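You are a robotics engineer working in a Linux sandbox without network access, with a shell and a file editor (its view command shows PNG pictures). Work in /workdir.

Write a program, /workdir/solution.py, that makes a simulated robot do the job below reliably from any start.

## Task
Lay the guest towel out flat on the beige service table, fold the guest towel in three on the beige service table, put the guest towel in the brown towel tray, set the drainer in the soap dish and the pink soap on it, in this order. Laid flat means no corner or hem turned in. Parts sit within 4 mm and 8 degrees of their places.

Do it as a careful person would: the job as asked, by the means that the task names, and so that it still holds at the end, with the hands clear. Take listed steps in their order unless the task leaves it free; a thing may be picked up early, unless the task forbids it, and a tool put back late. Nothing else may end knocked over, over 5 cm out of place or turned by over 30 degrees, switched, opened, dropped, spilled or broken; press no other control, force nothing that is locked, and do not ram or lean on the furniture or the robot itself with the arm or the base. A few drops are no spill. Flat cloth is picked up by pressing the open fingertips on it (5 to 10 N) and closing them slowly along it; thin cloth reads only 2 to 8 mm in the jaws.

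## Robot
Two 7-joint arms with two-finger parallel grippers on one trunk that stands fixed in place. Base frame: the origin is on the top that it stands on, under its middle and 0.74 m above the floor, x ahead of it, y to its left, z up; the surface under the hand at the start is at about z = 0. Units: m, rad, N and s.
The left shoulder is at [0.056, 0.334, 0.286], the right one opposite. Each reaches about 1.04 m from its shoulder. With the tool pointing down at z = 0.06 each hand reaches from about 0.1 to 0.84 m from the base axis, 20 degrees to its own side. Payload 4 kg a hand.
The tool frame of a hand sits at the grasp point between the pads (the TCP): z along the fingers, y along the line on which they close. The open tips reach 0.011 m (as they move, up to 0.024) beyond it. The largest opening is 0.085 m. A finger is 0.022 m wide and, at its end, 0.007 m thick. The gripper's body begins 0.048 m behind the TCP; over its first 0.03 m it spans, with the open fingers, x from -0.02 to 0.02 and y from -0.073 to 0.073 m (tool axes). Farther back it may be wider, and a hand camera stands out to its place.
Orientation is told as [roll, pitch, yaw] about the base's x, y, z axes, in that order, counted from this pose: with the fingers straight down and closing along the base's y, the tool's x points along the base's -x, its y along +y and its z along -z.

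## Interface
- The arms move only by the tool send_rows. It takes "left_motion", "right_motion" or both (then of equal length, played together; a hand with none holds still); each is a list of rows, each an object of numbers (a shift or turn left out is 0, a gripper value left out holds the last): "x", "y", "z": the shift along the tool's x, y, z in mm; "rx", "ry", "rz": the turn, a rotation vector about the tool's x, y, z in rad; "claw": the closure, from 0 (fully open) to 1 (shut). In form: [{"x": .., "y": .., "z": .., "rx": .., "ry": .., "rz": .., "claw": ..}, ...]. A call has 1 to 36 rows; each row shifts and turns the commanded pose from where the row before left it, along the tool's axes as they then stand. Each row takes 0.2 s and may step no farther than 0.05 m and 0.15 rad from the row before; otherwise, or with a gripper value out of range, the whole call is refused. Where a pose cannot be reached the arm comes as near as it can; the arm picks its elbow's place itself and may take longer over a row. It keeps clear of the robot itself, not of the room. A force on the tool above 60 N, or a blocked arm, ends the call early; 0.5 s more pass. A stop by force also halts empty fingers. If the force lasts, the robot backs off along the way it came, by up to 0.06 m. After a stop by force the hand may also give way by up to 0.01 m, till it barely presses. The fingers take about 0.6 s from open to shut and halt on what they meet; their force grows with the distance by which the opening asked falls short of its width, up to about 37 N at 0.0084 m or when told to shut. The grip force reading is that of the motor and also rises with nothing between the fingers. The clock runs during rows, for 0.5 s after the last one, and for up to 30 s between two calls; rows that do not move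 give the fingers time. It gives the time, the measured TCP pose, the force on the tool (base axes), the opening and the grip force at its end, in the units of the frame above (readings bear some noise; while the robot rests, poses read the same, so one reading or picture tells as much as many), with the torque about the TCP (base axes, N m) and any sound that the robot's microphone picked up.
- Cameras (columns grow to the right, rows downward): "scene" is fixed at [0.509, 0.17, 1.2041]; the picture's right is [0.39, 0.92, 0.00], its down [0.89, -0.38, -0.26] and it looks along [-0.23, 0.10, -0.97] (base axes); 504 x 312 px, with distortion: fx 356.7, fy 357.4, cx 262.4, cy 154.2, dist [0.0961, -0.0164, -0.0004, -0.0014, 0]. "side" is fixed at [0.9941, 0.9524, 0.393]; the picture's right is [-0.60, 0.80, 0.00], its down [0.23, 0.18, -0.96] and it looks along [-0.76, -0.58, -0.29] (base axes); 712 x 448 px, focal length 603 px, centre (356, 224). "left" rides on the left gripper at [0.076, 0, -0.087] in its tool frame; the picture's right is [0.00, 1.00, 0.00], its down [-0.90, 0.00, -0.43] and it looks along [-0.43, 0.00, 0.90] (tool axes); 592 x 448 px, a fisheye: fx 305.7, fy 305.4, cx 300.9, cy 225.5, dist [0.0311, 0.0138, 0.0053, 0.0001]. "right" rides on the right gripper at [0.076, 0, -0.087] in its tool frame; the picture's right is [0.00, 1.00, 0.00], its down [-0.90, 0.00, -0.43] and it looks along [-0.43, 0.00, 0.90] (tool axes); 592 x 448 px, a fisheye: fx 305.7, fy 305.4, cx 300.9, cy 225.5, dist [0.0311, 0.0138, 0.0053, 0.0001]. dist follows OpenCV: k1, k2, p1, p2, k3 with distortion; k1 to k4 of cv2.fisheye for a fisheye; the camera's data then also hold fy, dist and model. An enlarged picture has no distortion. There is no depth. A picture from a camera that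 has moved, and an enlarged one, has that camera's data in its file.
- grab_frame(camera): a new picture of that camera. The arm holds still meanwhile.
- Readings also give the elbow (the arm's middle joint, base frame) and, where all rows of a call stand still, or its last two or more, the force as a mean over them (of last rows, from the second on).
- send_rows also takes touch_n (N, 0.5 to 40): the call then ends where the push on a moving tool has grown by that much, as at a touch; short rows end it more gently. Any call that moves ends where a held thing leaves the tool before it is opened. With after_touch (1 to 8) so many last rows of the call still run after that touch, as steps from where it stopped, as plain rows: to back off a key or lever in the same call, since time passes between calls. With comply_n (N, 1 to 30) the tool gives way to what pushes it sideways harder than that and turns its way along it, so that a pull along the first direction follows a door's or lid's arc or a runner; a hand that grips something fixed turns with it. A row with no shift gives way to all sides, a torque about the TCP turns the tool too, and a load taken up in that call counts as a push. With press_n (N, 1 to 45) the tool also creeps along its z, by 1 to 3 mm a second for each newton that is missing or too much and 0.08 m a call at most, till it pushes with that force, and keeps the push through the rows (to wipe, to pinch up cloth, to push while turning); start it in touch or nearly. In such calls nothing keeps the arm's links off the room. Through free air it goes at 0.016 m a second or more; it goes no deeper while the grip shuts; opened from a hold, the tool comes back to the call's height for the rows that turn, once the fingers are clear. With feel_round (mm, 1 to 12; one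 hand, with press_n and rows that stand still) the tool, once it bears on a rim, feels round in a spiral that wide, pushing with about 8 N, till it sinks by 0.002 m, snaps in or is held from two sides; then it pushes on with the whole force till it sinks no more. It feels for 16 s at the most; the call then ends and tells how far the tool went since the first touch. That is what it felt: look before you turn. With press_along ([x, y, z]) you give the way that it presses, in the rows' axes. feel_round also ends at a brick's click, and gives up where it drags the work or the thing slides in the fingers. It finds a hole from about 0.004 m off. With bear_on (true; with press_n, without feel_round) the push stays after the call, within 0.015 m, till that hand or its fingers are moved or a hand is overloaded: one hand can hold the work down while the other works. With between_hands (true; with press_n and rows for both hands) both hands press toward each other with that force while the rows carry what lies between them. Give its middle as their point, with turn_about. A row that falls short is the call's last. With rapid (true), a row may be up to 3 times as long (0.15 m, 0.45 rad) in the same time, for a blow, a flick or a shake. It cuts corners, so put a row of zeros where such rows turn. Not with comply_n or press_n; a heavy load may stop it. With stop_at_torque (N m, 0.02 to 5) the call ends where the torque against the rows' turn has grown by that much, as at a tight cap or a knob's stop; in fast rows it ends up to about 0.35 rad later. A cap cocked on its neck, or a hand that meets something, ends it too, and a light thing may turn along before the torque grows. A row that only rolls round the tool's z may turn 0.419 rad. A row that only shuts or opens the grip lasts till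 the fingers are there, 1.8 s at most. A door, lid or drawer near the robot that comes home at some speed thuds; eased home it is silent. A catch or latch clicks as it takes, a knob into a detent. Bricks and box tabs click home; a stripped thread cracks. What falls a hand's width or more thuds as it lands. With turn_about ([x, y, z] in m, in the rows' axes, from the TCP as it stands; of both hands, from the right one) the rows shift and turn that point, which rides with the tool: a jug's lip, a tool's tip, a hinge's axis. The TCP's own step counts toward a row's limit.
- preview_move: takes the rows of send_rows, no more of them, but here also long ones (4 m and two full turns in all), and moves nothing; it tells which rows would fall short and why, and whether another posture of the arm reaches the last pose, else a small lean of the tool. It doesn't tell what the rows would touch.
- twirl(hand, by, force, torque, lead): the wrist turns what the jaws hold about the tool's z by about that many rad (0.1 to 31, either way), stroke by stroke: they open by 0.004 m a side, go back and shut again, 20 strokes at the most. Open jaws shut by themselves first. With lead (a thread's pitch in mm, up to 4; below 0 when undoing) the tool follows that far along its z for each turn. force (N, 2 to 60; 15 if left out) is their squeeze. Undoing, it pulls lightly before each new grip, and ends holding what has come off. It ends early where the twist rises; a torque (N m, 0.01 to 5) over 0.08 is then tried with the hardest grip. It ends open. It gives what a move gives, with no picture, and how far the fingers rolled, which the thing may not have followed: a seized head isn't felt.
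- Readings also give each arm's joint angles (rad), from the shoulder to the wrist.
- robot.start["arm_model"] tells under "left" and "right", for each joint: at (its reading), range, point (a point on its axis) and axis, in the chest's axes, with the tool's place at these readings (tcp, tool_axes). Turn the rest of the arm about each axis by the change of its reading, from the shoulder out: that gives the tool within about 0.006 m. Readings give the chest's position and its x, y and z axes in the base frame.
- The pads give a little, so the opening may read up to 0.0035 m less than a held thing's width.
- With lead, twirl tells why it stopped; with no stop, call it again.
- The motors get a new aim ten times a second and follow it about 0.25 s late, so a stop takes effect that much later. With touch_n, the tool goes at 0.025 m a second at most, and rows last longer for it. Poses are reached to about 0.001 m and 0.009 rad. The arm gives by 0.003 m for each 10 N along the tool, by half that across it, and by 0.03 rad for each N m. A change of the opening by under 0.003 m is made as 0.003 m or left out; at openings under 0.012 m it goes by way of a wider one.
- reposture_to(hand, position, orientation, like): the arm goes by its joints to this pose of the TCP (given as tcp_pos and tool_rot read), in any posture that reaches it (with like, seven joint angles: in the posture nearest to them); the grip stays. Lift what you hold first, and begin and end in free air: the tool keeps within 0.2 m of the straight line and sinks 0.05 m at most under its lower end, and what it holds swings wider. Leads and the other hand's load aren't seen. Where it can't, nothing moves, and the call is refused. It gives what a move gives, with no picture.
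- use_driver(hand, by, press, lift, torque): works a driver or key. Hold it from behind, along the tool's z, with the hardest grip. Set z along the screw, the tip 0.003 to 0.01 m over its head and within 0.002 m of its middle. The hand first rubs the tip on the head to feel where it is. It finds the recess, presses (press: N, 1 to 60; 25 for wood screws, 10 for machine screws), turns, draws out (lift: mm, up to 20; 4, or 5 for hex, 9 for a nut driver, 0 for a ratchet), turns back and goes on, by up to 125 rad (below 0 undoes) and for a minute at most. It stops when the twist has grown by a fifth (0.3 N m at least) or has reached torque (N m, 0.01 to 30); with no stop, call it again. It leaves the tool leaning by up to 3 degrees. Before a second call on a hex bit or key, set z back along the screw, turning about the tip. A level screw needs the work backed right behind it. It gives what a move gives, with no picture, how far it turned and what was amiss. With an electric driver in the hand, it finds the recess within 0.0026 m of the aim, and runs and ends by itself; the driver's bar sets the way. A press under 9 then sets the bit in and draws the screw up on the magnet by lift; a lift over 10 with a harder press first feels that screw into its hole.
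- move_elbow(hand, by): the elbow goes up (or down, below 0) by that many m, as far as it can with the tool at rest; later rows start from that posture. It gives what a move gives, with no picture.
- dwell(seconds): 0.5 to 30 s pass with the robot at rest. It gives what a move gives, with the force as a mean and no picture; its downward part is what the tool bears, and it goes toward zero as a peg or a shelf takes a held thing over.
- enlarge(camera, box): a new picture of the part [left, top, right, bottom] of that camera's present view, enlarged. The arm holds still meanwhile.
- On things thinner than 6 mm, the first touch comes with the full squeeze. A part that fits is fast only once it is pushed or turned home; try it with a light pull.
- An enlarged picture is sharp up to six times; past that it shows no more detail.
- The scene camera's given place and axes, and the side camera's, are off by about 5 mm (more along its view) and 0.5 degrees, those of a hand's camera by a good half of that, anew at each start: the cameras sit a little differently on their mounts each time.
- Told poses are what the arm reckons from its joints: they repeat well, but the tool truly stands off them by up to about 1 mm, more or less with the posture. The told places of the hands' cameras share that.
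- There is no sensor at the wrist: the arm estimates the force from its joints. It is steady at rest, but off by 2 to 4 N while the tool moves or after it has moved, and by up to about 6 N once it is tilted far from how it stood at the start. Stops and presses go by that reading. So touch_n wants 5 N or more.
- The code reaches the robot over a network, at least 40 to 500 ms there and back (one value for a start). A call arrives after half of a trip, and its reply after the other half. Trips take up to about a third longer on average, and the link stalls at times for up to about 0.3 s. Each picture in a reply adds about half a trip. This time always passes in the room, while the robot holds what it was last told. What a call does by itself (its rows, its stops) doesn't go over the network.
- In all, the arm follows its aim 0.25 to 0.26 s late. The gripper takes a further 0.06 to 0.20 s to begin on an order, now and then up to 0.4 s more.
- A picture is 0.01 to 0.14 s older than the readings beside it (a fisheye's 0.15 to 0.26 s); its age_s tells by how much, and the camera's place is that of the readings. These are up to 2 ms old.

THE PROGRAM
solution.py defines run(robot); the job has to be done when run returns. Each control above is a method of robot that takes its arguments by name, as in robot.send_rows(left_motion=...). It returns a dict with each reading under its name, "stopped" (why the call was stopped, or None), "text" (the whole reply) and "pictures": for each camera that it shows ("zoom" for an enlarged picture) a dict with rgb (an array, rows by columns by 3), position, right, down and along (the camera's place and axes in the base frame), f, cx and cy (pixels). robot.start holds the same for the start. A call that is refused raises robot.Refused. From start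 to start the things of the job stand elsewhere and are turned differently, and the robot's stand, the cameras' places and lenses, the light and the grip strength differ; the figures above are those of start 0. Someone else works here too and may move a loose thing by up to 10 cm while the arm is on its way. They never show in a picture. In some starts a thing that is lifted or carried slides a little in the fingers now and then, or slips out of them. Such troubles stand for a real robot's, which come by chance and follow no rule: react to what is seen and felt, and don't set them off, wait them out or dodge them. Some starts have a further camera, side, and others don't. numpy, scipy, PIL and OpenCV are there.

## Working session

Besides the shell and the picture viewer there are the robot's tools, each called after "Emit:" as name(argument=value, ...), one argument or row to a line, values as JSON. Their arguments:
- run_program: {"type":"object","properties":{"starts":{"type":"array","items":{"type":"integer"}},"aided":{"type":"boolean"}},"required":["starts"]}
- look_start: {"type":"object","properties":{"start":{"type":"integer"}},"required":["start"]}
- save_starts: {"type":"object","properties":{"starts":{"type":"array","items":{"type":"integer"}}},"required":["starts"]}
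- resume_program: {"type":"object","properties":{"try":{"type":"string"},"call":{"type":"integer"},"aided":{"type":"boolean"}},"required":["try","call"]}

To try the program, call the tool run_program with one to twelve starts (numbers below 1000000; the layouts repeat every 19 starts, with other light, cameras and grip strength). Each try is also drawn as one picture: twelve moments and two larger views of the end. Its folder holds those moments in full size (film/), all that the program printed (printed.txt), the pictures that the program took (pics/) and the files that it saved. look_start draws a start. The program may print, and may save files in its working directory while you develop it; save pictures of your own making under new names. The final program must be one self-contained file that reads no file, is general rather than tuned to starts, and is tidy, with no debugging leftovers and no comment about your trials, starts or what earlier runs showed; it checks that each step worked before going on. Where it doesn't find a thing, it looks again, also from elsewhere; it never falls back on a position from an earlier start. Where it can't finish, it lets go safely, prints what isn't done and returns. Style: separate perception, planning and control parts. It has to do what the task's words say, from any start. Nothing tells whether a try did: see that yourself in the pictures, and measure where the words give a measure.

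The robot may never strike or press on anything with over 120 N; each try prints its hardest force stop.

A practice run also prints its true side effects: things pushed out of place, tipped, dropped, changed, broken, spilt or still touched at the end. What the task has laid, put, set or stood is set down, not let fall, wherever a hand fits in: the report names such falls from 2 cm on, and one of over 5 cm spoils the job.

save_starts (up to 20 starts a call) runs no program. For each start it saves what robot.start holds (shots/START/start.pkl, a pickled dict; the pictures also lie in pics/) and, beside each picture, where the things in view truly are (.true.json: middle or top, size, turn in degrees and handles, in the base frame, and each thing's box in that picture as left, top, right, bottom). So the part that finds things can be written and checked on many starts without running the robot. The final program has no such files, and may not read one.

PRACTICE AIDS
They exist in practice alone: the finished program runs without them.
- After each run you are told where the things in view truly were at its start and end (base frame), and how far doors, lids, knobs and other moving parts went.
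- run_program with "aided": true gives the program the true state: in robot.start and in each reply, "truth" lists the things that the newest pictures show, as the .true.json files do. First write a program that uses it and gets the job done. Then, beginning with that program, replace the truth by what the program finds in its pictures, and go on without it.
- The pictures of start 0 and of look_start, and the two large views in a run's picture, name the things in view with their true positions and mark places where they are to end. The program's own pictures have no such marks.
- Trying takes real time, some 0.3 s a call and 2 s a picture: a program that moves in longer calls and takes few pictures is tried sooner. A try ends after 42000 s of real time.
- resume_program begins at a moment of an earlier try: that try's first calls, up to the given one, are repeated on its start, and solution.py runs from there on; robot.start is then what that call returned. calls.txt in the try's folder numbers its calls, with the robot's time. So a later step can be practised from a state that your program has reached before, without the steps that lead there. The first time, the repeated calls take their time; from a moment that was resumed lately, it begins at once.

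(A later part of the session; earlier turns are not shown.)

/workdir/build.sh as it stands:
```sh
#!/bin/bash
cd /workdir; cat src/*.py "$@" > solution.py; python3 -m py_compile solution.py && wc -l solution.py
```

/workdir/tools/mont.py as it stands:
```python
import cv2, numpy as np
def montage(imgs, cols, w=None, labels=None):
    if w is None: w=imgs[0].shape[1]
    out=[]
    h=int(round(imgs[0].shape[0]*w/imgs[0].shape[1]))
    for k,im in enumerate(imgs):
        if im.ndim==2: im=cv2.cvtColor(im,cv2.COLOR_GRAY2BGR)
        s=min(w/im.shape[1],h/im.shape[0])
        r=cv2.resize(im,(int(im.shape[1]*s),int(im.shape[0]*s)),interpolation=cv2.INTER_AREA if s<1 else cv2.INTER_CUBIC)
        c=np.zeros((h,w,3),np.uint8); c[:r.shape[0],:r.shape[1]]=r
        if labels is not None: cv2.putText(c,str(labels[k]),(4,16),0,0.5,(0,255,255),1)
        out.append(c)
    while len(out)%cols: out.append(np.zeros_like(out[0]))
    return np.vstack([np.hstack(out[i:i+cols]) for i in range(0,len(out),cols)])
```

```bash
cd /workdir && ls runs/015_start0 | head -30; ls -d runs/* | sed 's/_start.*//' | sort | uniq -c | tr '\n' ' '; grep -h -E "pinch|tighten|lifted|SETBACK" runs/01[34]_*/log.txt | sed 's/np.float64//g' | cut -c1-170 | head -90
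```

```text
calls.txt
data.pkl
film
film.png
log.txt
pics
printed.txt
solution.py
      1 runs/002       1 runs/003       1 runs/004       1 runs/005       1 runs/006       1 runs/007       2 runs/008       4 runs/009       4 runs/010      12 runs/011       6 runs/012      12 runs/013      12 runs/014       6 runs/015      12 runs/016       9 runs/017      pinch [9] touch z 0.0116 dt 3.1 [(0.0183, 0.0124, 43.1)]
     lifted [(0.0115, 38.7)]
     pinch [27] touch z 0.0018 0.0008 dt 6.5 [(0.0051, 0.0053, 10.7), (0.0026, 0.004, 43.6)]
     lifted [(0.0047, 10.5), (0.004, 44.2)]
     pinch [9] touch z 0.0117 dt 3.0 [(0.0145, 0.0115, 32.0)]
     lifted [(0.0102, 27.5)]
     pinch [26] touch z 0.002 0.0021 dt 6.2 [(0.0028, 0.0061, 8.0), (0.0053, 0.008, 11.0)]
     lifted [(0.0058, 7.2), (0.0064, 5.7)]
     pinch [45] touch z 0.0 -0.0001 dt 6.4 [(0.0022, 0.0045, 33.6), (0.0031, 0.007, 5.8)]
     lifted [(0.0045, 33.9), (0.0045, 33.2)]
     pinch [62] touch z 0.0001 0.0016 dt 2.6 [(0.0026, 0.0045, 34.3), (0.0042, 0.0045, 33.6)]
     lifted [(0.0045, 33.6), (0.0045, 33.7)]
     pinch [74] touch z -0.0002 0.0002 dt 6.4 [(0.0023, 0.0083, 5.5), (0.0029, 0.0051, 21.9)]
     lifted [(0.0045, 33.1), (0.0048, 20.9)]
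     pinch [85] touch z 0.0054 dt 2.2 [(0.0101, 0.0112, 32.0)]
     lifted [(0.0102, 29.8)]
     pinch [9] touch z 0.0103 dt 2.7 [(0.0176, 0.016, 23.2)]
     lifted [(0.0088, 25.0)]
     SETBACK the towel is not where it was seen {'left': 0.0852, 'right': 0.0852}
     pinch [40] touch z 0.007 0.0013 dt 6.7 [(0.0122, 0.0027, 24.7), (0.003, 0.0068, 5.3)]
     lifted [(0.0027, 25.2), (0.0065, 4.6)]
     pinch [60] touch z 0.0032 0.0003 dt 2.3 [(0.0055, 0.0077, 18.7), (0.0027, 0.008, 21.6)]
     lifted [(0.0071, 17.7), (0.008, 21.1)]
     pinch [78] touch z 0.0083 0.0078 dt 1.7 [(0.0107, 0.0128, 24.1), (0.0037, 0.0, 20.3)]
     SETBACK a pinch came up empty {'left': 0.0, 'right': 0.0121}
     pinch [94] touch z 0.0075 0.0091 dt 2.7 [(0.0024, 0.0, 14.0), (0.01, 0.008, 16.9)]
     SETBACK a pinch came up empty {'left': 0.0, 'right': 0.0068}
     pinch [112] touch z 0.0087 0.0112 dt 6.0 [(0.0038, 0.0032, 17.9), (0.0099, 0.0083, 22.4)]
     lifted [(0.0027, 17.8), (0.0068, 18.8)]
     pinch [129] touch z 0.0159 0.0132 dt 10.8 [(0.0064, 0.0024, 8.3), (0.0032, 0.0, 19.9)]
     SETBACK the load slipped out of the fingers {'left': 0.0, 'right': 0.0}
     pinch [144] touch z 0.0159 0.0145 dt 1.7 [(0.0195, 0.0, 20.4), (0.012, 0.0, 18.1)]
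     SETBACK a pinch came up empty {'left': 0.0, 'right': 0.0}
     pinch [159] touch z 0.0109 0.0106 dt 10.8 [(0.0033, 0.0083, 3.7), (0.0035, 0.0003, 2.0)]
     SETBACK a pinch came up empty {'left': 0.0044, 'right': 0.0}
     pinch [9] touch z 0.0099 dt 2.6 [(0.0172, 0.0136, 28.9)]
     lifted [(0.0128, 26.5)]
     pinch [26] touch z 0.0019 0.0045 dt 10.6 [(0.0028, 0.0044, 30.0), (0.0074, 0.0076, 10.5)]
     lifted [(0.0044, 29.4), (0.0068, 7.3)]
     pinch [45] touch z 0.0017 0.0037 dt 3.2 [(0.0025, 0.0048, 29.9), (0.0066, 0.0048, 30.1)]
     lifted [(0.0044, 30.2), (0.0048, 30.3)]
     pinch [64] touch z 0.0002 0.0001 dt 6.6 [(0.0031, 0.0068, 9.2), (0.003, 0.006, 8.2)]
     lifted [(0.0044, 29.7), (0.0044, 30.0)]
     pinch [81] touch z -0.0006 0.0004 dt 6.4 [(0.0026, 0.0064, 21.8), (0.0032, 0.0068, 7.7)]
     lifted [(0.006, 20.6), (0.006, 4.2)]
     pinch [98] touch z 0.0005 0.0001 dt 6.4 [(0.0029, 0.0044, 29.7), (0.0022, 0.006, 6.9)]
     lifted [(0.0044, 29.8), (0.0056, 5.8)]
     pinch [115] touch z -0.0002 0.0008 dt 6.4 [(0.0026, 0.0064, 7.4), (0.004, 0.0064, 10.4)]
     lifted [(0.006, 5.3), (0.0044, 29.8)]
     pinch [126] touch z 0.0002 dt 7.0 [(0.0034, 0.0076, 4.7)]
     lifted [(0.0044, 29.6)]
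     pinch [137] touch z 0.0062 dt 2.4 [(0.0104, 0.0132, 29.3)]
     lifted [(0.0124, 29.1)]
     pinch [9] touch z 0.0091 dt 2.8 [(0.0158, 0.0137, 43.5)]
     lifted [(0.0131, 43.5)]
     pinch [25] touch z 0.0039 0.0052 dt 2.7 [(0.0073, 0.0076, 40.8), (0.0079, 0.0, 35.7)]
     SETBACK a pinch came up empty {'left': 0.0, 'right': 0.0065}
     pinch [41] touch z 0.0034 0.0044 dt 6.8 [(0.0057, 0.0076, 10.1), (0.0049, 0.0043, 44.7)]
     lifted [(0.0072, 8.5), (0.0043, 45.1)]
     pinch [58] touch z 0.0004 0.0007 dt 3.0 [(0.0028, 0.0043, 44.6), (0.0032, 0.004, 45.1)]
     lifted [(0.0043, 44.4), (0.004, 45.0)]
     pinch [74] touch z 0.0008 dt 2.1 [(0.0033, 0.004, 44.9)]
     lifted [(0.004, 44.7)]
     pinch [85] touch z 0.0008 dt 2.3 [(0.0035, 0.004, 44.5)]
     lifted [(0.004, 45.1)]
     pinch [96] touch z 0.0061 dt 2.6 [(0.0096, 0.0049, 44.9)]
     lifted [(0.0043, 44.9)]
     pinch [9] touch z 0.0104 dt 3.0 [(0.0165, 0.0175, 25.4)]
     lifted [(0.0163, 21.7)]
     pinch [25] touch z 0.0108 0.0125 dt 3.7 [(0.0045, 0.0079, 21.4), (0.0075, 0.0076, 23.6)]
     lifted [(0.004, 9.1), (0.0053, 17.3)]
     pinch [43] touch z 0.0002 0.0002 dt 6.3 [(0.0027, 0.0072, 5.7), (0.003, 0.0053, 17.5)]
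     lifted [(0.0065, 3.9), (0.0053, 17.0)]
     pinch [62] touch z 0.0007 0.0017 dt 6.7 [(0.0027, 0.0065, 9.4), (0.0036, 0.0067, 12.6)]
     lifted [(0.0043, 26.8), (0.0043, 27.0)]
     pinch [74] touch z 0.0002 0.0 dt 6.5 [(0.0031, 0.0048, 17.8), (0.0028, 0.0065, 8.4)]
     lifted [(0.0048, 17.6), (0.0043, 27.3)]
     pinch [85] touch z 0.0111 dt 3.0 [(0.0146, 0.0124, 24.4)]
     lifted [(0.0112, 21.4)]
     pinch [9] touch z 0.0086 dt 2.4 [(0.016, 0.0184, 16.8)]
     lifted [(0.0108, 21.8)]
     pinch [25] touch z 0.0054 0.0023 dt 6.5 [(0.01, 0.0092, 19.8), (0.0029, 0.006, 9.1)]
     lifted [(0.006, 13.4), (0.0044, 22.0)]
     pinch [44] touch z 0.0017 0.0031 dt 2.5 [(0.0027, 0.0052, 15.6), (0.0052, 0.0052, 14.2)]
     lifted [(0.0048, 15.4), (0.0052, 13.7)]
     pinch [61] touch z 0.0004 0.0006 dt 3.0 [(0.0031, 0.0144, 21.5), (0.0029, 0.0068, 17.0)]
     lifted [(0.0052, 22.1), (0.0064, 16.8)]
     pinch [78] touch z 0.0005 0.0028 dt 6.5 [(0.0029, 0.0076, 6.0), (0.0053, 0.0068, 10.3)]
     lifted [(0.0064, 2.7), (0.006, 8.4)]
     pinch [98] touch z 0.0034 0.0008 dt 2.7 [(0.0058, 0.0132, 20.4), (0.0035, 0.0068, 16.3)]
```

```bash
cd /workdir && ./build.sh dev/dbg.py
```

```text
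1892 solution.py
```

Emit:
run_program(
  starts=[38,39,40,41,42,43,44,45,46,47,48,49],
  aided=true,
)

```text
start 38: the program ran to its end; ended at 951 s after 406 calls; force stops 0; side effects: none; picture: runs/018_start38/film.png
truly, at the start (base frame, m): guest towel middle [0.077, 0.527, 0.024], its own corners [[0.2, 0.541, 0.007], [0.141, 0.628, 0.007], [-0.047, 0.54, 0.024], [-0.012, 0.42, 0.048]], 27% lying open; beige service table top [0.18, 0.2, 0.0], turned 90.0 degrees; towel tray top [0.324, -0.174, 0.004], turned 96.0 degrees; soap drainer middle [0.43, 0.564, 0.014], turned 180.0 degrees; guest soap middle [0.43, 0.644, 0.015], turned 180.0 degrees; soap tray middle [0.43, 0.55, 0.006], turned 90.0 degrees; soap dish middle [0.43, 0.47, 0.012], turned 180.0 degrees; brown towel tray middle [0.324, -0.174, 0.011], turned 96.0 degrees
truly, at the end (base frame, m): guest towel middle [0.311, -0.157, 0.014], its own corners [[0.448, -0.215, 0.01], [0.194, -0.197, 0.026], [0.186, -0.082, 0.024], [0.458, -0.106, 0.022]], 36% lying open; beige service table top [0.18, 0.2, 0.0], turned 90.0 degrees; towel tray top [0.338, -0.174, 0.004], turned 96.0 degrees; soap drainer middle [0.43, 0.469, 0.019], turned -179.0 degrees; guest soap middle [0.431, 0.469, 0.04], turned -179.0 degrees; soap dish middle [0.43, 0.47, 0.012], turned -180.0 degrees; soap tray middle [0.43, 0.55, 0.006], turned 90.0 degrees; brown towel tray middle [0.338, -0.174, 0.011], turned 96.0 degrees
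Trying again: the towel is not where it was seen
Trying again: a pinch came up empty
The job is done.

start 39: the program ran to its end; ended at 589 s after 239 calls; force stops 0; side effects: none; picture: runs/018_start39/film.png
truly, at the start (base frame, m): guest towel middle [0.288, 0.183, 0.024], its own corners [[0.411, 0.2, 0.007], [0.35, 0.286, 0.007], [0.164, 0.192, 0.024], [0.203, 0.074, 0.048]], 27% lying open; beige service table top [0.33, -0.15, 0.0], turned 90.0 degrees; towel tray top [0.489, -0.467, 0.004], turned 72.0 degrees; soap drainer middle [0.58, 0.214, 0.014], turned 180.0 degrees; guest soap middle [0.58, 0.294, 0.015], turned 180.0 degrees; soap dish middle [0.58, 0.12, 0.012], turned 180.0 degrees; laundry tub middle [0.287, 0.185, 0.033], turned 117.0 degrees; soap tray middle [0.58, 0.2, 0.006], turned 90.0 degrees
truly, at the end (base frame, m): guest towel middle [0.478, -0.461, 0.016], its own corners [[0.37, -0.356, 0.026], [0.615, -0.45, 0.052], [0.584, -0.554, 0.012], [0.333, -0.459, 0.022]], 36% lying open; beige service table top [0.33, -0.15, 0.0], turned 90.0 degrees; towel tray top [0.489, -0.467, 0.004], turned 72.0 degrees; soap drainer middle [0.579, 0.12, 0.019], turned -180.0 degrees; guest soap middle [0.581, 0.12, 0.04], turned -180.0 degrees; brown towel tray middle [0.489, -0.467, 0.011], turned 72.0 degrees; laundry tub middle [0.296, 0.189, 0.033], turned 117.0 degrees; soap tray middle [0.58, 0.2, 0.006], turned 90.0 degrees
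Trying again: the soap is not where it was seen
The job is done.

start 40: the program ran to its end; ended at 1470 s after 581 calls; force stops 0; side effects: none; picture: runs/018_start40/film.png
truly, at the start (base frame, m): guest towel middle [0.278, 0.201, 0.024], its own corners [[0.39, 0.149, 0.007], [0.385, 0.254, 0.007], [0.179, 0.276, 0.024], [0.147, 0.156, 0.048]], 26% lying open; beige service table top [0.33, -0.15, 0.0], turned 90.0 degrees; towel tray top [0.469, -0.415, 0.004], turned 92.0 degrees; soap drainer middle [0.58, 0.214, 0.014], turned 180.0 degrees; guest soap middle [0.58, 0.294, 0.015], turned 180.0 degrees; soap tray middle [0.58, 0.2, 0.006], turned 90.0 degrees; laundry tub middle [0.277, 0.203, 0.033], turned 84.0 degrees; soap dish middle [0.58, 0.12, 0.012], turned 180.0 degrees
truly, at the end (base frame, m): guest towel middle [0.409, -0.453, 0.018], its own corners [[0.271, -0.422, 0.007], [0.52, -0.451, 0.011], [0.54, -0.533, 0.02], [0.271, -0.507, 0.009]], 37% lying open; beige service table top [0.33, -0.15, 0.0], turned 90.0 degrees; towel tray top [0.393, -0.437, 0.004], turned 94.0 degrees; soap drainer middle [0.58, 0.214, 0.014], turned 180.0 degrees; guest soap middle [0.58, 0.294, 0.015], turned 180.0 degrees; brown towel tray middle [0.393, -0.437, 0.011], turned 94.0 degrees; laundry tub middle [0.276, 0.204, 0.033], turned 84.0 degrees; soap tray middle [0.58, 0.2, 0.006], turned 90.0 degrees
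The fold is untidy; laying the towel out again.
Trying again: the towel is not where it was seen
The fold is untidy; laying the towel out again.
Trying again: the towel is not where it was seen
Trying again: the towel is not where it was seen
Trying again: the towel is not where it was seen
Trying again: the towel is not where it was seen
Trying again: the towel is not where it was seen
Trying again: the towel is not where it was seen
Trying again: the towel is not where it was seen
Trying again: the towel is not where it was seen
Trying again: the towel is not where it was seen
Trying again: the towel is not where it was seen
Trying again: the towel is not where it was seen
Trying again: the towel is not where it was seen
Trying again: the towel is not where it was seen
Trying again: the towel is not where it was seen
Trying again: the towel is not where it was seen
Trying again: the towel is not where it was seen
Trying again: the towel is not where it was seen
Trying again: the towel is not where it was seen
Trying again: the towel is not where it was seen
Trying again: the towel is not where it was seen
Trying again: the towel is not where it was seen
Trying again: the towel is not where it was seen
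Trying again: the towel is not where it was seen
Not done: lay the towel out flat; fold it in three; put it in the tray; set the drainer in the dish; set the soap on the drainer

start 41: the program ran to its end; ended at 775 s after 344 calls; force stops 0; side effects: none; picture: runs/018_start41/film.png
truly, at the start (base frame, m): guest towel middle [0.264, 0.175, 0.024], its own corners [[0.352, 0.087, 0.007], [0.383, 0.188, 0.007], [0.196, 0.279, 0.024], [0.125, 0.176, 0.048]], 27% lying open; beige service table top [0.33, -0.15, 0.0], turned 90.0 degrees; towel tray top [0.495, -0.434, 0.004], turned 105.0 degrees; soap drainer middle [0.58, 0.214, 0.014], turned 180.0 degrees; guest soap middle [0.58, 0.294, 0.015], turned 180.0 degrees; soap tray middle [0.58, 0.2, 0.006], turned 90.0 degrees; laundry tub middle [0.264, 0.177, 0.033], turned 64.0 degrees; soap dish middle [0.58, 0.12, 0.012], turned 180.0 degrees
truly, at the end (base frame, m): guest towel middle [0.477, -0.43, 0.014], its own corners [[0.62, -0.46, 0.012], [0.353, -0.498, 0.026], [0.342, -0.394, 0.036], [0.607, -0.352, 0.022]], 36% lying open; beige service table top [0.33, -0.15, 0.0], turned 90.0 degrees; towel tray top [0.504, -0.434, 0.004], turned 105.0 degrees; soap drainer middle [0.58, 0.119, 0.019], turned -180.0 degrees; guest soap middle [0.579, 0.119, 0.04], turned -180.0 degrees; brown towel tray middle [0.504, -0.434, 0.011], turned 105.0 degrees; laundry tub middle [0.25, 0.184, 0.033], turned 64.0 degrees; soap tray middle [0.58, 0.2, 0.006], turned 90.0 degrees
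The fold is untidy; laying the towel out again.
The job is done.

start 42: the program ran to its end; ended at 1274 s after 488 calls; force stops 0; side effects: none; picture: runs/018_start42/film.png
truly, at the start (base frame, m): guest towel middle [0.324, 0.195, 0.024], its own corners [[0.447, 0.19, 0.007], [0.403, 0.285, 0.007], [0.204, 0.227, 0.024], [0.22, 0.103, 0.048]], 27% lying open; beige service table top [0.33, -0.15, 0.0], turned 90.0 degrees; towel tray top [0.477, -0.377, 0.004], turned 107.0 degrees; soap drainer middle [0.58, 0.214, 0.014], turned 180.0 degrees; guest soap middle [0.58, 0.294, 0.015], turned 180.0 degrees; soap dish middle [0.58, 0.12, 0.012], turned 180.0 degrees; soap tray middle [0.58, 0.2, 0.006], turned 90.0 degrees; laundry tub middle [0.322, 0.197, 0.033], turned 106.0 degrees; brown towel tray middle [0.477, -0.377, 0.011], turned 107.0 degrees
truly, at the end (base frame, m): guest towel middle [0.483, -0.368, 0.014], its own corners [[0.375, -0.472, 0.009], [0.618, -0.378, 0.031], [0.576, -0.266, 0.015], [0.332, -0.375, 0.009]], 36% lying open; beige service table top [0.33, -0.15, 0.0], turned 90.0 degrees; towel tray top [0.473, -0.38, 0.004], turned 107.0 degrees; soap drainer middle [0.58, 0.12, 0.019], turned -180.0 degrees; guest soap middle [0.58, 0.12, 0.04], turned -180.0 degrees; brown towel tray middle [0.473, -0.38, 0.011], turned 107.0 degrees; laundry tub middle [0.329, 0.199, 0.033], turned 106.0 degrees; soap tray middle [0.58, 0.2, 0.006], turned 90.0 degrees
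Trying again: a hand fell short
The fold is untidy; laying the towel out again.
Trying again: the soap is not where it was seen
The job is done.

start 43: the program ran to its end; ended at 1237 s after 513 calls; force stops 0; side effects: none; picture: runs/018_start43/film.png
truly, at the start (base frame, m): guest towel middle [0.466, 0.4, 0.024], its own corners [[0.482, 0.277, 0.007], [0.568, 0.338, 0.007], [0.476, 0.524, 0.024], [0.357, 0.485, 0.048]], 26% lying open; beige service table top [0.269, 0.085, 0.0], turned 45.0 degrees; towel tray top [0.231, -0.206, 0.004], turned 44.0 degrees; soap drainer middle [0.703, 0.166, 0.014], turned 135.0 degrees; guest soap middle [0.759, 0.222, 0.015], turned 135.0 degrees; laundry tub middle [0.467, 0.401, 0.033], turned 26.0 degrees; brown towel tray middle [0.231, -0.206, 0.011], turned 44.0 degrees; soap dish middle [0.636, 0.099, 0.012], turned 135.0 degrees; soap tray middle [0.693, 0.156, 0.006], turned 45.0 degrees
truly, at the end (base frame, m): guest towel middle [0.239, -0.222, 0.017], its own corners [[0.313, -0.351, 0.026], [0.146, -0.144, 0.015], [0.166, -0.095, 0.007], [0.353, -0.261, 0.031]], 32% lying open; beige service table top [0.269, 0.085, 0.0], turned 45.0 degrees; towel tray top [0.227, -0.194, 0.004], turned 44.0 degrees; soap drainer middle [0.637, 0.1, 0.019], turned 134.0 degrees; guest soap middle [0.637, 0.1, 0.04], turned 134.0 degrees; laundry tub middle [0.464, 0.407, 0.033], turned 26.0 degrees; brown towel tray middle [0.227, -0.194, 0.011], turned 44.0 degrees
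The fold is untidy; laying the towel out again.
The fold is untidy; laying the towel out again.
The job is done.

start 44: the program ran to its end; ended at 501 s after 214 calls; force stops 0; side effects: none; picture: runs/018_start44/film.png
truly, at the start (base frame, m): guest towel middle [0.315, 0.206, 0.024], its own corners [[0.411, 0.128, 0.007], [0.432, 0.231, 0.007], [0.237, 0.303, 0.024], [0.177, 0.194, 0.048]], 27% lying open; beige service table top [0.33, -0.15, 0.0], turned 90.0 degrees; towel tray top [0.462, -0.442, 0.004], turned 111.0 degrees; soap drainer middle [0.58, 0.214, 0.014], turned 180.0 degrees; guest soap middle [0.58, 0.294, 0.015], turned 180.0 degrees; laundry tub middle [0.315, 0.209, 0.033], turned 70.0 degrees; soap dish middle [0.58, 0.12, 0.012], turned 180.0 degrees; soap tray middle [0.58, 0.2, 0.006], turned 90.0 degrees
truly, at the end (base frame, m): guest towel middle [0.48, -0.436, 0.015], its own corners [[0.368, -0.544, 0.01], [0.615, -0.453, 0.032], [0.581, -0.337, 0.028], [0.334, -0.435, 0.012]], 37% lying open; beige service table top [0.33, -0.15, 0.0], turned 90.0 degrees; towel tray top [0.453, -0.448, 0.004], turned 111.0 degrees; soap drainer middle [0.58, 0.12, 0.019], turned -180.0 degrees; guest soap middle [0.58, 0.12, 0.04], turned -179.0 degrees; brown towel tray middle [0.453, -0.448, 0.011], turned 111.0 degrees; laundry tub middle [0.304, 0.213, 0.033], turned 70.0 degrees; soap tray middle [0.58, 0.2, 0.006], turned 90.0 degrees
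The job is done.

start 45: the program ran to its end; ended at 802 s after 337 calls; force stops 0; side effects: none; picture: runs/018_start45/film.png
truly, at the start (base frame, m): guest towel middle [0.306, 0.186, 0.024], its own corners [[0.411, 0.119, 0.007], [0.42, 0.224, 0.007], [0.218, 0.273, 0.024], [0.17, 0.158, 0.048]], 27% lying open; beige service table top [0.33, -0.15, 0.0], turned 90.0 degrees; towel tray top [0.466, -0.427, 0.004], turned 104.0 degrees; soap drainer middle [0.58, 0.214, 0.014], turned 180.0 degrees; guest soap middle [0.58, 0.294, 0.015], turned 180.0 degrees; laundry tub middle [0.306, 0.188, 0.033], turned 76.0 degrees; soap tray middle [0.58, 0.2, 0.006], turned 90.0 degrees; soap dish middle [0.58, 0.12, 0.012], turned 180.0 degrees
truly, at the end (base frame, m): guest towel middle [0.465, -0.425, 0.014], its own corners [[0.335, -0.485, 0.013], [0.594, -0.408, 0.025], [0.567, -0.329, 0.018], [0.317, -0.423, 0.01]], 34% lying open; beige service table top [0.33, -0.15, 0.0], turned 90.0 degrees; towel tray top [0.459, -0.429, 0.004], turned 104.0 degrees; soap drainer middle [0.579, 0.118, 0.019], turned -180.0 degrees; guest soap middle [0.578, 0.118, 0.04], turned -180.0 degrees; brown towel tray middle [0.459, -0.429, 0.011], turned 104.0 degrees; laundry tub middle [0.305, 0.188, 0.033], turned 76.0 degrees; soap tray middle [0.58, 0.2, 0.006], turned 90.0 degrees
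The fold is untidy; laying the towel out again.
Trying again: found no place to look from
The job is done.

start 46: the program ran to its end; ended at 846 s after 354 calls; force stops 0; side effects: none; picture: runs/018_start46/film.png
truly, at the start (base frame, m): guest towel middle [0.208, 0.14, 0.024], its own corners [[0.294, 0.052, 0.007], [0.327, 0.151, 0.007], [0.142, 0.246, 0.024], [0.069, 0.145, 0.048]], 27% lying open; beige service table top [0.28, -0.2, 0.0], turned 90.0 degrees; towel tray top [0.464, -0.421, 0.004], turned 87.0 degrees; soap drainer middle [0.53, 0.164, 0.014], turned 180.0 degrees; guest soap middle [0.53, 0.244, 0.015], turned 180.0 degrees; soap dish middle [0.53, 0.07, 0.012], turned 180.0 degrees; soap tray middle [0.53, 0.15, 0.006], turned 90.0 degrees; brown towel tray middle [0.464, -0.421, 0.011], turned 87.0 degrees; laundry tub middle [0.208, 0.143, 0.033], turned 63.0 degrees
truly, at the end (base frame, m): guest towel middle [0.471, -0.431, 0.014], its own corners [[0.606, -0.371, 0.025], [0.342, -0.372, 0.012], [0.327, -0.476, 0.013], [0.589, -0.496, 0.034]], 36% lying open; beige service table top [0.28, -0.2, 0.0], turned 90.0 degrees; towel tray top [0.464, -0.422, 0.004], turned 87.0 degrees; soap drainer middle [0.529, 0.07, 0.019], turned 180.0 degrees; guest soap middle [0.53, 0.07, 0.04], turned 180.0 degrees; brown towel tray middle [0.464, -0.422, 0.011], turned 87.0 degrees; soap tray middle [0.53, 0.151, 0.006], turned 90.0 degrees
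Trying again: the soap is not where it was seen
The job is done.

start 47: the program ran to its end; ended at 868 s after 388 calls; force stops 0; side effects: none; picture: runs/018_start47/film.png
truly, at the start (base frame, m): guest towel middle [0.445, 0.4, 0.024], its own corners [[0.449, 0.277, 0.007], [0.54, 0.328, 0.007], [0.467, 0.522, 0.024], [0.345, 0.497, 0.048]], 27% lying open; beige service table top [0.269, 0.085, 0.0], turned 45.0 degrees; towel tray top [0.193, -0.203, 0.004], turned 46.0 degrees; soap drainer middle [0.703, 0.166, 0.014], turned 135.0 degrees; guest soap middle [0.759, 0.222, 0.015], turned 135.0 degrees; laundry tub middle [0.447, 0.402, 0.033], turned 20.0 degrees; soap dish middle [0.636, 0.099, 0.012], turned 135.0 degrees; brown towel tray middle [0.193, -0.203, 0.011], turned 46.0 degrees; soap tray middle [0.693, 0.156, 0.006], turned 45.0 degrees
truly, at the end (base frame, m): guest towel middle [0.183, -0.189, 0.013], its own corners [[0.242, -0.33, 0.011], [0.051, -0.131, 0.017], [0.133, -0.053, 0.029], [0.323, -0.245, 0.033]], 38% lying open; beige service table top [0.269, 0.085, 0.0], turned 45.0 degrees; towel tray top [0.193, -0.203, 0.004], turned 46.0 degrees; soap drainer middle [0.637, 0.1, 0.019], turned 135.0 degrees; guest soap middle [0.638, 0.101, 0.04], turned 135.0 degrees; laundry tub middle [0.443, 0.411, 0.033], turned 21.0 degrees; brown towel tray middle [0.193, -0.203, 0.011], turned 46.0 degrees
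The fold is untidy; laying the towel out again.
Trying again: the towel is not where it was seen
The job is done.

start 48: the program ran to its end; ended at 465 s after 218 calls; force stops 0; side effects: none; picture: runs/018_start48/film.png
truly, at the start (base frame, m): guest towel middle [0.294, 0.189, 0.024], its own corners [[0.385, 0.105, 0.007], [0.413, 0.207, 0.007], [0.222, 0.291, 0.024], [0.156, 0.185, 0.048]], 26% lying open; beige service table top [0.33, -0.15, 0.0], turned 90.0 degrees; towel tray top [0.484, -0.399, 0.004], turned 92.0 degrees; soap drainer middle [0.58, 0.214, 0.014], turned 180.0 degrees; guest soap middle [0.58, 0.294, 0.015], turned 180.0 degrees; laundry tub middle [0.294, 0.191, 0.033], turned 66.0 degrees; soap dish middle [0.58, 0.12, 0.012], turned 180.0 degrees; soap tray middle [0.58, 0.2, 0.006], turned 90.0 degrees
truly, at the end (base frame, m): guest towel middle [0.49, -0.393, 0.014], its own corners [[0.63, -0.446, 0.035], [0.362, -0.463, 0.034], [0.341, -0.358, 0.007], [0.615, -0.33, 0.018]], 36% lying open; beige service table top [0.33, -0.15, 0.0], turned 90.0 degrees; towel tray top [0.484, -0.399, 0.004], turned 92.0 degrees; soap drainer middle [0.58, 0.12, 0.019], turned 180.0 degrees; guest soap middle [0.58, 0.12, 0.04], turned 180.0 degrees; brown towel tray middle [0.484, -0.399, 0.011], turned 92.0 degrees; laundry tub middle [0.285, 0.196, 0.033], turned 66.0 degrees; soap tray middle [0.58, 0.2, 0.006], turned 90.0 degrees
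The job is done.

start 49: the program ran to its end; ended at 571 s after 244 calls; force stops 0; side effects: none; picture: runs/018_start49/film.png
truly, at the start (base frame, m): guest towel middle [0.351, 0.188, 0.024], its own corners [[0.47, 0.155, 0.007], [0.448, 0.258, 0.007], [0.241, 0.246, 0.024], [0.23, 0.122, 0.048]], 26% lying open; beige service table top [0.33, -0.15, 0.0], turned 90.0 degrees; towel tray top [0.482, -0.439, 0.004], turned 78.0 degrees; soap drainer middle [0.58, 0.214, 0.014], turned 180.0 degrees; guest soap middle [0.58, 0.294, 0.015], turned 180.0 degrees; laundry tub middle [0.35, 0.19, 0.033], turned 93.0 degrees; soap dish middle [0.58, 0.12, 0.012], turned 180.0 degrees; soap tray middle [0.58, 0.2, 0.006], turned 90.0 degrees
truly, at the end (base frame, m): guest towel middle [0.486, -0.449, 0.014], its own corners [[0.605, -0.545, 0.026], [0.348, -0.464, 0.032], [0.357, -0.37, 0.007], [0.619, -0.444, 0.014]], 38% lying open; beige service table top [0.33, -0.15, 0.0], turned 90.0 degrees; towel tray top [0.482, -0.439, 0.004], turned 78.0 degrees; soap drainer middle [0.579, 0.12, 0.019], turned -180.0 degrees; guest soap middle [0.578, 0.119, 0.04], turned -180.0 degrees; brown towel tray middle [0.482, -0.439, 0.011], turned 78.0 degrees; laundry tub middle [0.361, 0.191, 0.033], turned 93.0 degrees; soap tray middle [0.58, 0.2, 0.006], turned 90.0 degrees
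The job is done.
```

```bash
cd /workdir && cat > tools/ends.py <<'EOF'
import sys,glob,os; sys.path.insert(0,os.path.dirname(__file__))
from mont import *
D=sorted(glob.glob(f'/workdir/runs/{int(sys.argv[1]):03d}_*'),key=lambda d:int(d.split('start')[-1]))
ims=[cv2.imread(sorted(glob.glob(d+'/top_*.jpg'))[-1]) for d in D]
cv2.imwrite('/workdir/view/m.jpg',montage(ims,4,470),[1,90])
EOF
python3 tools/ends.py 18; grep -h "NEAT" runs/018_start{38,39,40,41,42,43,44,45,46,47,48,49}/log.txt | cut -c6-130 | awk '{print}' | sed 's/flap \(0\.[0-9]\{3\}\)[0-9]*/flap \1/' | head -70
```

```text
NEAT True folds 1 L 0.309 W 0.285 dev 0.016 flap 0.134 leeway 1.0 tray 0.381
NEAT True folds 2 L 0.158 W 0.290 dev 0.012 flap None leeway 1.0 tray 0.380
NEAT True folds 2 L 0.158 W 0.289 dev 0.012 flap None leeway 1.0 tray 0.003
NEAT True folds 2 L 0.159 W 0.290 dev 0.009 flap None leeway 1.0 tray -0.002
NEAT True folds 1 L 0.301 W 0.287 dev 0.011 flap 0.140 leeway 1.0 tray 0.332
NEAT True folds 2 L 0.161 W 0.296 dev 0.013 flap 0.131 leeway 1.0 tray 0.330
NEAT True folds 2 L 0.163 W 0.292 dev 0.013 flap 0.135 leeway 1.0 tray -0.005
NEAT True folds 1 L 0.299 W 0.286 dev 0.012 flap 0.142 leeway 1.0 tray 0.420
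NEAT True folds 2 L 0.156 W 0.294 dev 0.012 flap None leeway 1.0 tray 0.401
NEAT True folds 2 L 0.161 W 0.299 dev 0.015 flap None leeway 1.0 tray 0.009
NEAT True folds 2 L 0.160 W 0.294 dev 0.013 flap None leeway 1.0 tray 0.004
NEAT True folds 2 L 0.155 W 0.292 dev 0.013 flap None leeway 1.0 tray 0.006
NEAT True folds 2 L 0.153 W 0.294 dev 0.014 flap None leeway 1.0 tray 0.003
NEAT True folds 2 L 0.167 W 0.299 dev 0.015 flap None leeway 1.0 tray 0.007
NEAT True folds 2 L 0.169 W 0.288 dev 0.017 flap 0.116 leeway 1.0 tray 0.001
NEAT True folds 2 L 0.148 W 0.289 dev 0.017 flap None leeway 1.0 tray 0.000
NEAT False folds 2 L 0.149 W 0.290 dev 0.058 flap None leeway 1.0 tray 0.006
NEAT True folds 1 L 0.308 W 0.294 dev 0.022 flap 0.133 leeway 1.2 tray 0.390
NEAT True folds 2 L 0.157 W 0.301 dev 0.015 flap None leeway 1.2 tray 0.388
NEAT True folds 2 L 0.171 W 0.307 dev 0.022 flap None leeway 1.2 tray 0.015
NEAT True folds 2 L 0.178 W 0.292 dev 0.021 flap 0.138 leeway 1.2 tray 0.015
NEAT False folds 2 L 0.174 W 0.284 dev 0.046 flap 0.048 leeway 1.2 tray 0.015
NEAT True folds 1 L 0.296 W 0.279 dev 0.008 flap 0.139 leeway 1.0 tray 0.289
NEAT False folds 2 L 0.169 W 0.297 dev 0.017 flap 0.125 leeway 1.0 tray 0.295
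NEAT True folds 1 L 0.313 W 0.288 dev 0.017 flap 0.132 leeway 1.2 tray 0.385
NEAT True folds 2 L 0.163 W 0.293 dev 0.011 flap 0.139 leeway 1.2 tray 0.367
NEAT True folds 2 L 0.163 W 0.287 dev 0.011 flap None leeway 1.2 tray 0.001
NEAT True folds 2 L 0.165 W 0.287 dev 0.011 flap None leeway 1.2 tray 0.000
NEAT True folds 1 L 0.295 W 0.281 dev 0.010 flap 0.133 leeway 1.0 tray 0.345
NEAT False folds 1 L 0.215 W 0.279 dev 0.012 flap 0.132 leeway 1.0 tray 0.336
NEAT True folds 1 L 0.293 W 0.277 dev 0.006 flap 0.137 leeway 1.2 tray 0.364
NEAT True folds 2 L 0.157 W 0.282 dev 0.009 flap 0.132 leeway 1.2 tray 0.341
NEAT True folds 2 L 0.158 W 0.286 dev 0.009 flap 0.115 leeway 1.2 tray 0.003
NEAT True folds 2 L 0.155 W 0.290 dev 0.013 flap None leeway 1.2 tray -0.018
NEAT True folds 1 L 0.293 W 0.280 dev 0.010 flap 0.136 leeway 1.0 tray 0.363
NEAT False folds 2 L 0.169 W 0.291 dev 0.011 flap 0.127 leeway 1.0 tray 0.355
NEAT True folds 1 L 0.299 W 0.284 dev 0.008 flap 0.141 leeway 1.2 tray 0.337
NEAT True folds 2 L 0.158 W 0.286 dev 0.010 flap 0.134 leeway 1.2 tray 0.309
NEAT True folds 2 L 0.170 W 0.285 dev 0.023 flap None leeway 1.2 tray 0.019
NEAT False folds 2 L 0.231 W 0.234 dev 0.071 flap 0.03 leeway 1.2 tray 0.040
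NEAT True folds 1 L 0.304 W 0.286 dev 0.012 flap 0.134 leeway 1.4 tray 0.299
NEAT True folds 2 L 0.150 W 0.285 dev 0.006 flap None leeway 1.4 tray 0.293
NEAT True folds 2 L 0.155 W 0.285 dev 0.015 flap None leeway 1.4 tray 0.006
NEAT True folds 2 L 0.143 W 0.288 dev 0.015 flap None leeway 1.4 tray 0.010
NEAT True folds 2 L 0.140 W 0.288 dev 0.013 flap None leeway 1.4 tray -0.003
NEAT True folds 1 L 0.298 W 0.283 dev 0.006 flap 0.138 leeway 1.0 tray 0.483
NEAT True folds 2 L 0.159 W 0.286 dev 0.009 flap 0.133 leeway 1.0 tray 0.418
NEAT True folds 2 L 0.158 W 0.292 dev 0.010 flap 0.129 leeway 1.0 tray 0.002
NEAT True folds 2 L 0.158 W 0.299 dev 0.011 flap None leeway 1.0 tray -0.005
NEAT True folds 1 L 0.302 W 0.294 dev 0.017 flap 0.140 leeway 1.0 tray 0.441
NEAT False folds 2 L 0.168 W 0.293 dev 0.015 flap 0.121 leeway 1.0 tray 0.404
NEAT True folds 1 L 0.300 W 0.287 dev 0.010 flap 0.144 leeway 1.2 tray 0.467
NEAT True folds 1 L 0.299 W 0.288 dev 0.009 flap 0.130 leeway 1.2 tray 0.373
NEAT True folds 2 L 0.153 W 0.289 dev 0.011 flap 0.119 leeway 1.2 tray 0.353
NEAT True folds 2 L 0.148 W 0.291 dev 0.013 flap 0.084 leeway 1.2 tray -0.017
NEAT True folds 1 L 0.297 W 0.282 dev 0.013 flap 0.132 leeway 1.0 tray 0.319
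NEAT True folds 1 L 0.297 W 0.288 dev 0.019 flap 0.128 leeway 1.0 tray 0.310
NEAT True folds 2 L 0.154 W 0.291 dev 0.013 flap None leeway 1.0 tray 0.310
NEAT True folds 2 L 0.159 W 0.288 dev 0.013 flap None leeway 1.0 tray 0.000
NEAT True folds 2 L 0.156 W 0.283 dev 0.011 flap None leeway 1.0 tray -0.015
NEAT True folds 1 L 0.312 W 0.282 dev 0.014 flap 0.137 leeway 1.0 tray 0.328
NEAT True folds 2 L 0.159 W 0.293 dev 0.006 flap None leeway 1.0 tray 0.322
NEAT False folds 2 L 0.172 W 0.294 dev 0.023 flap None leeway 1.0 tray 0.011
NEAT True folds 1 L 0.308 W 0.290 dev 0.016 flap 0.136 leeway 1.2 tray 0.378
NEAT True folds 2 L 0.157 W 0.302 dev 0.013 flap None leeway 1.2 tray 0.358
NEAT True folds 2 L 0.161 W 0.293 dev 0.010 flap None leeway 1.2 tray -0.008
NEAT True folds 1 L 0.297 W 0.289 dev 0.017 flap 0.139 leeway 1.2 tray 0.369
NEAT True folds 2 L 0.161 W 0.301 dev 0.015 flap 0.137 leeway 1.2 tray 0.349
NEAT True folds 2 L 0.157 W 0.303 dev 0.009 flap None leeway 1.2 tray -0.013
NEAT True folds 1 L 0.295 W 0.287 dev 0.015 flap 0.133 leeway 1.0 tray 0.413
```

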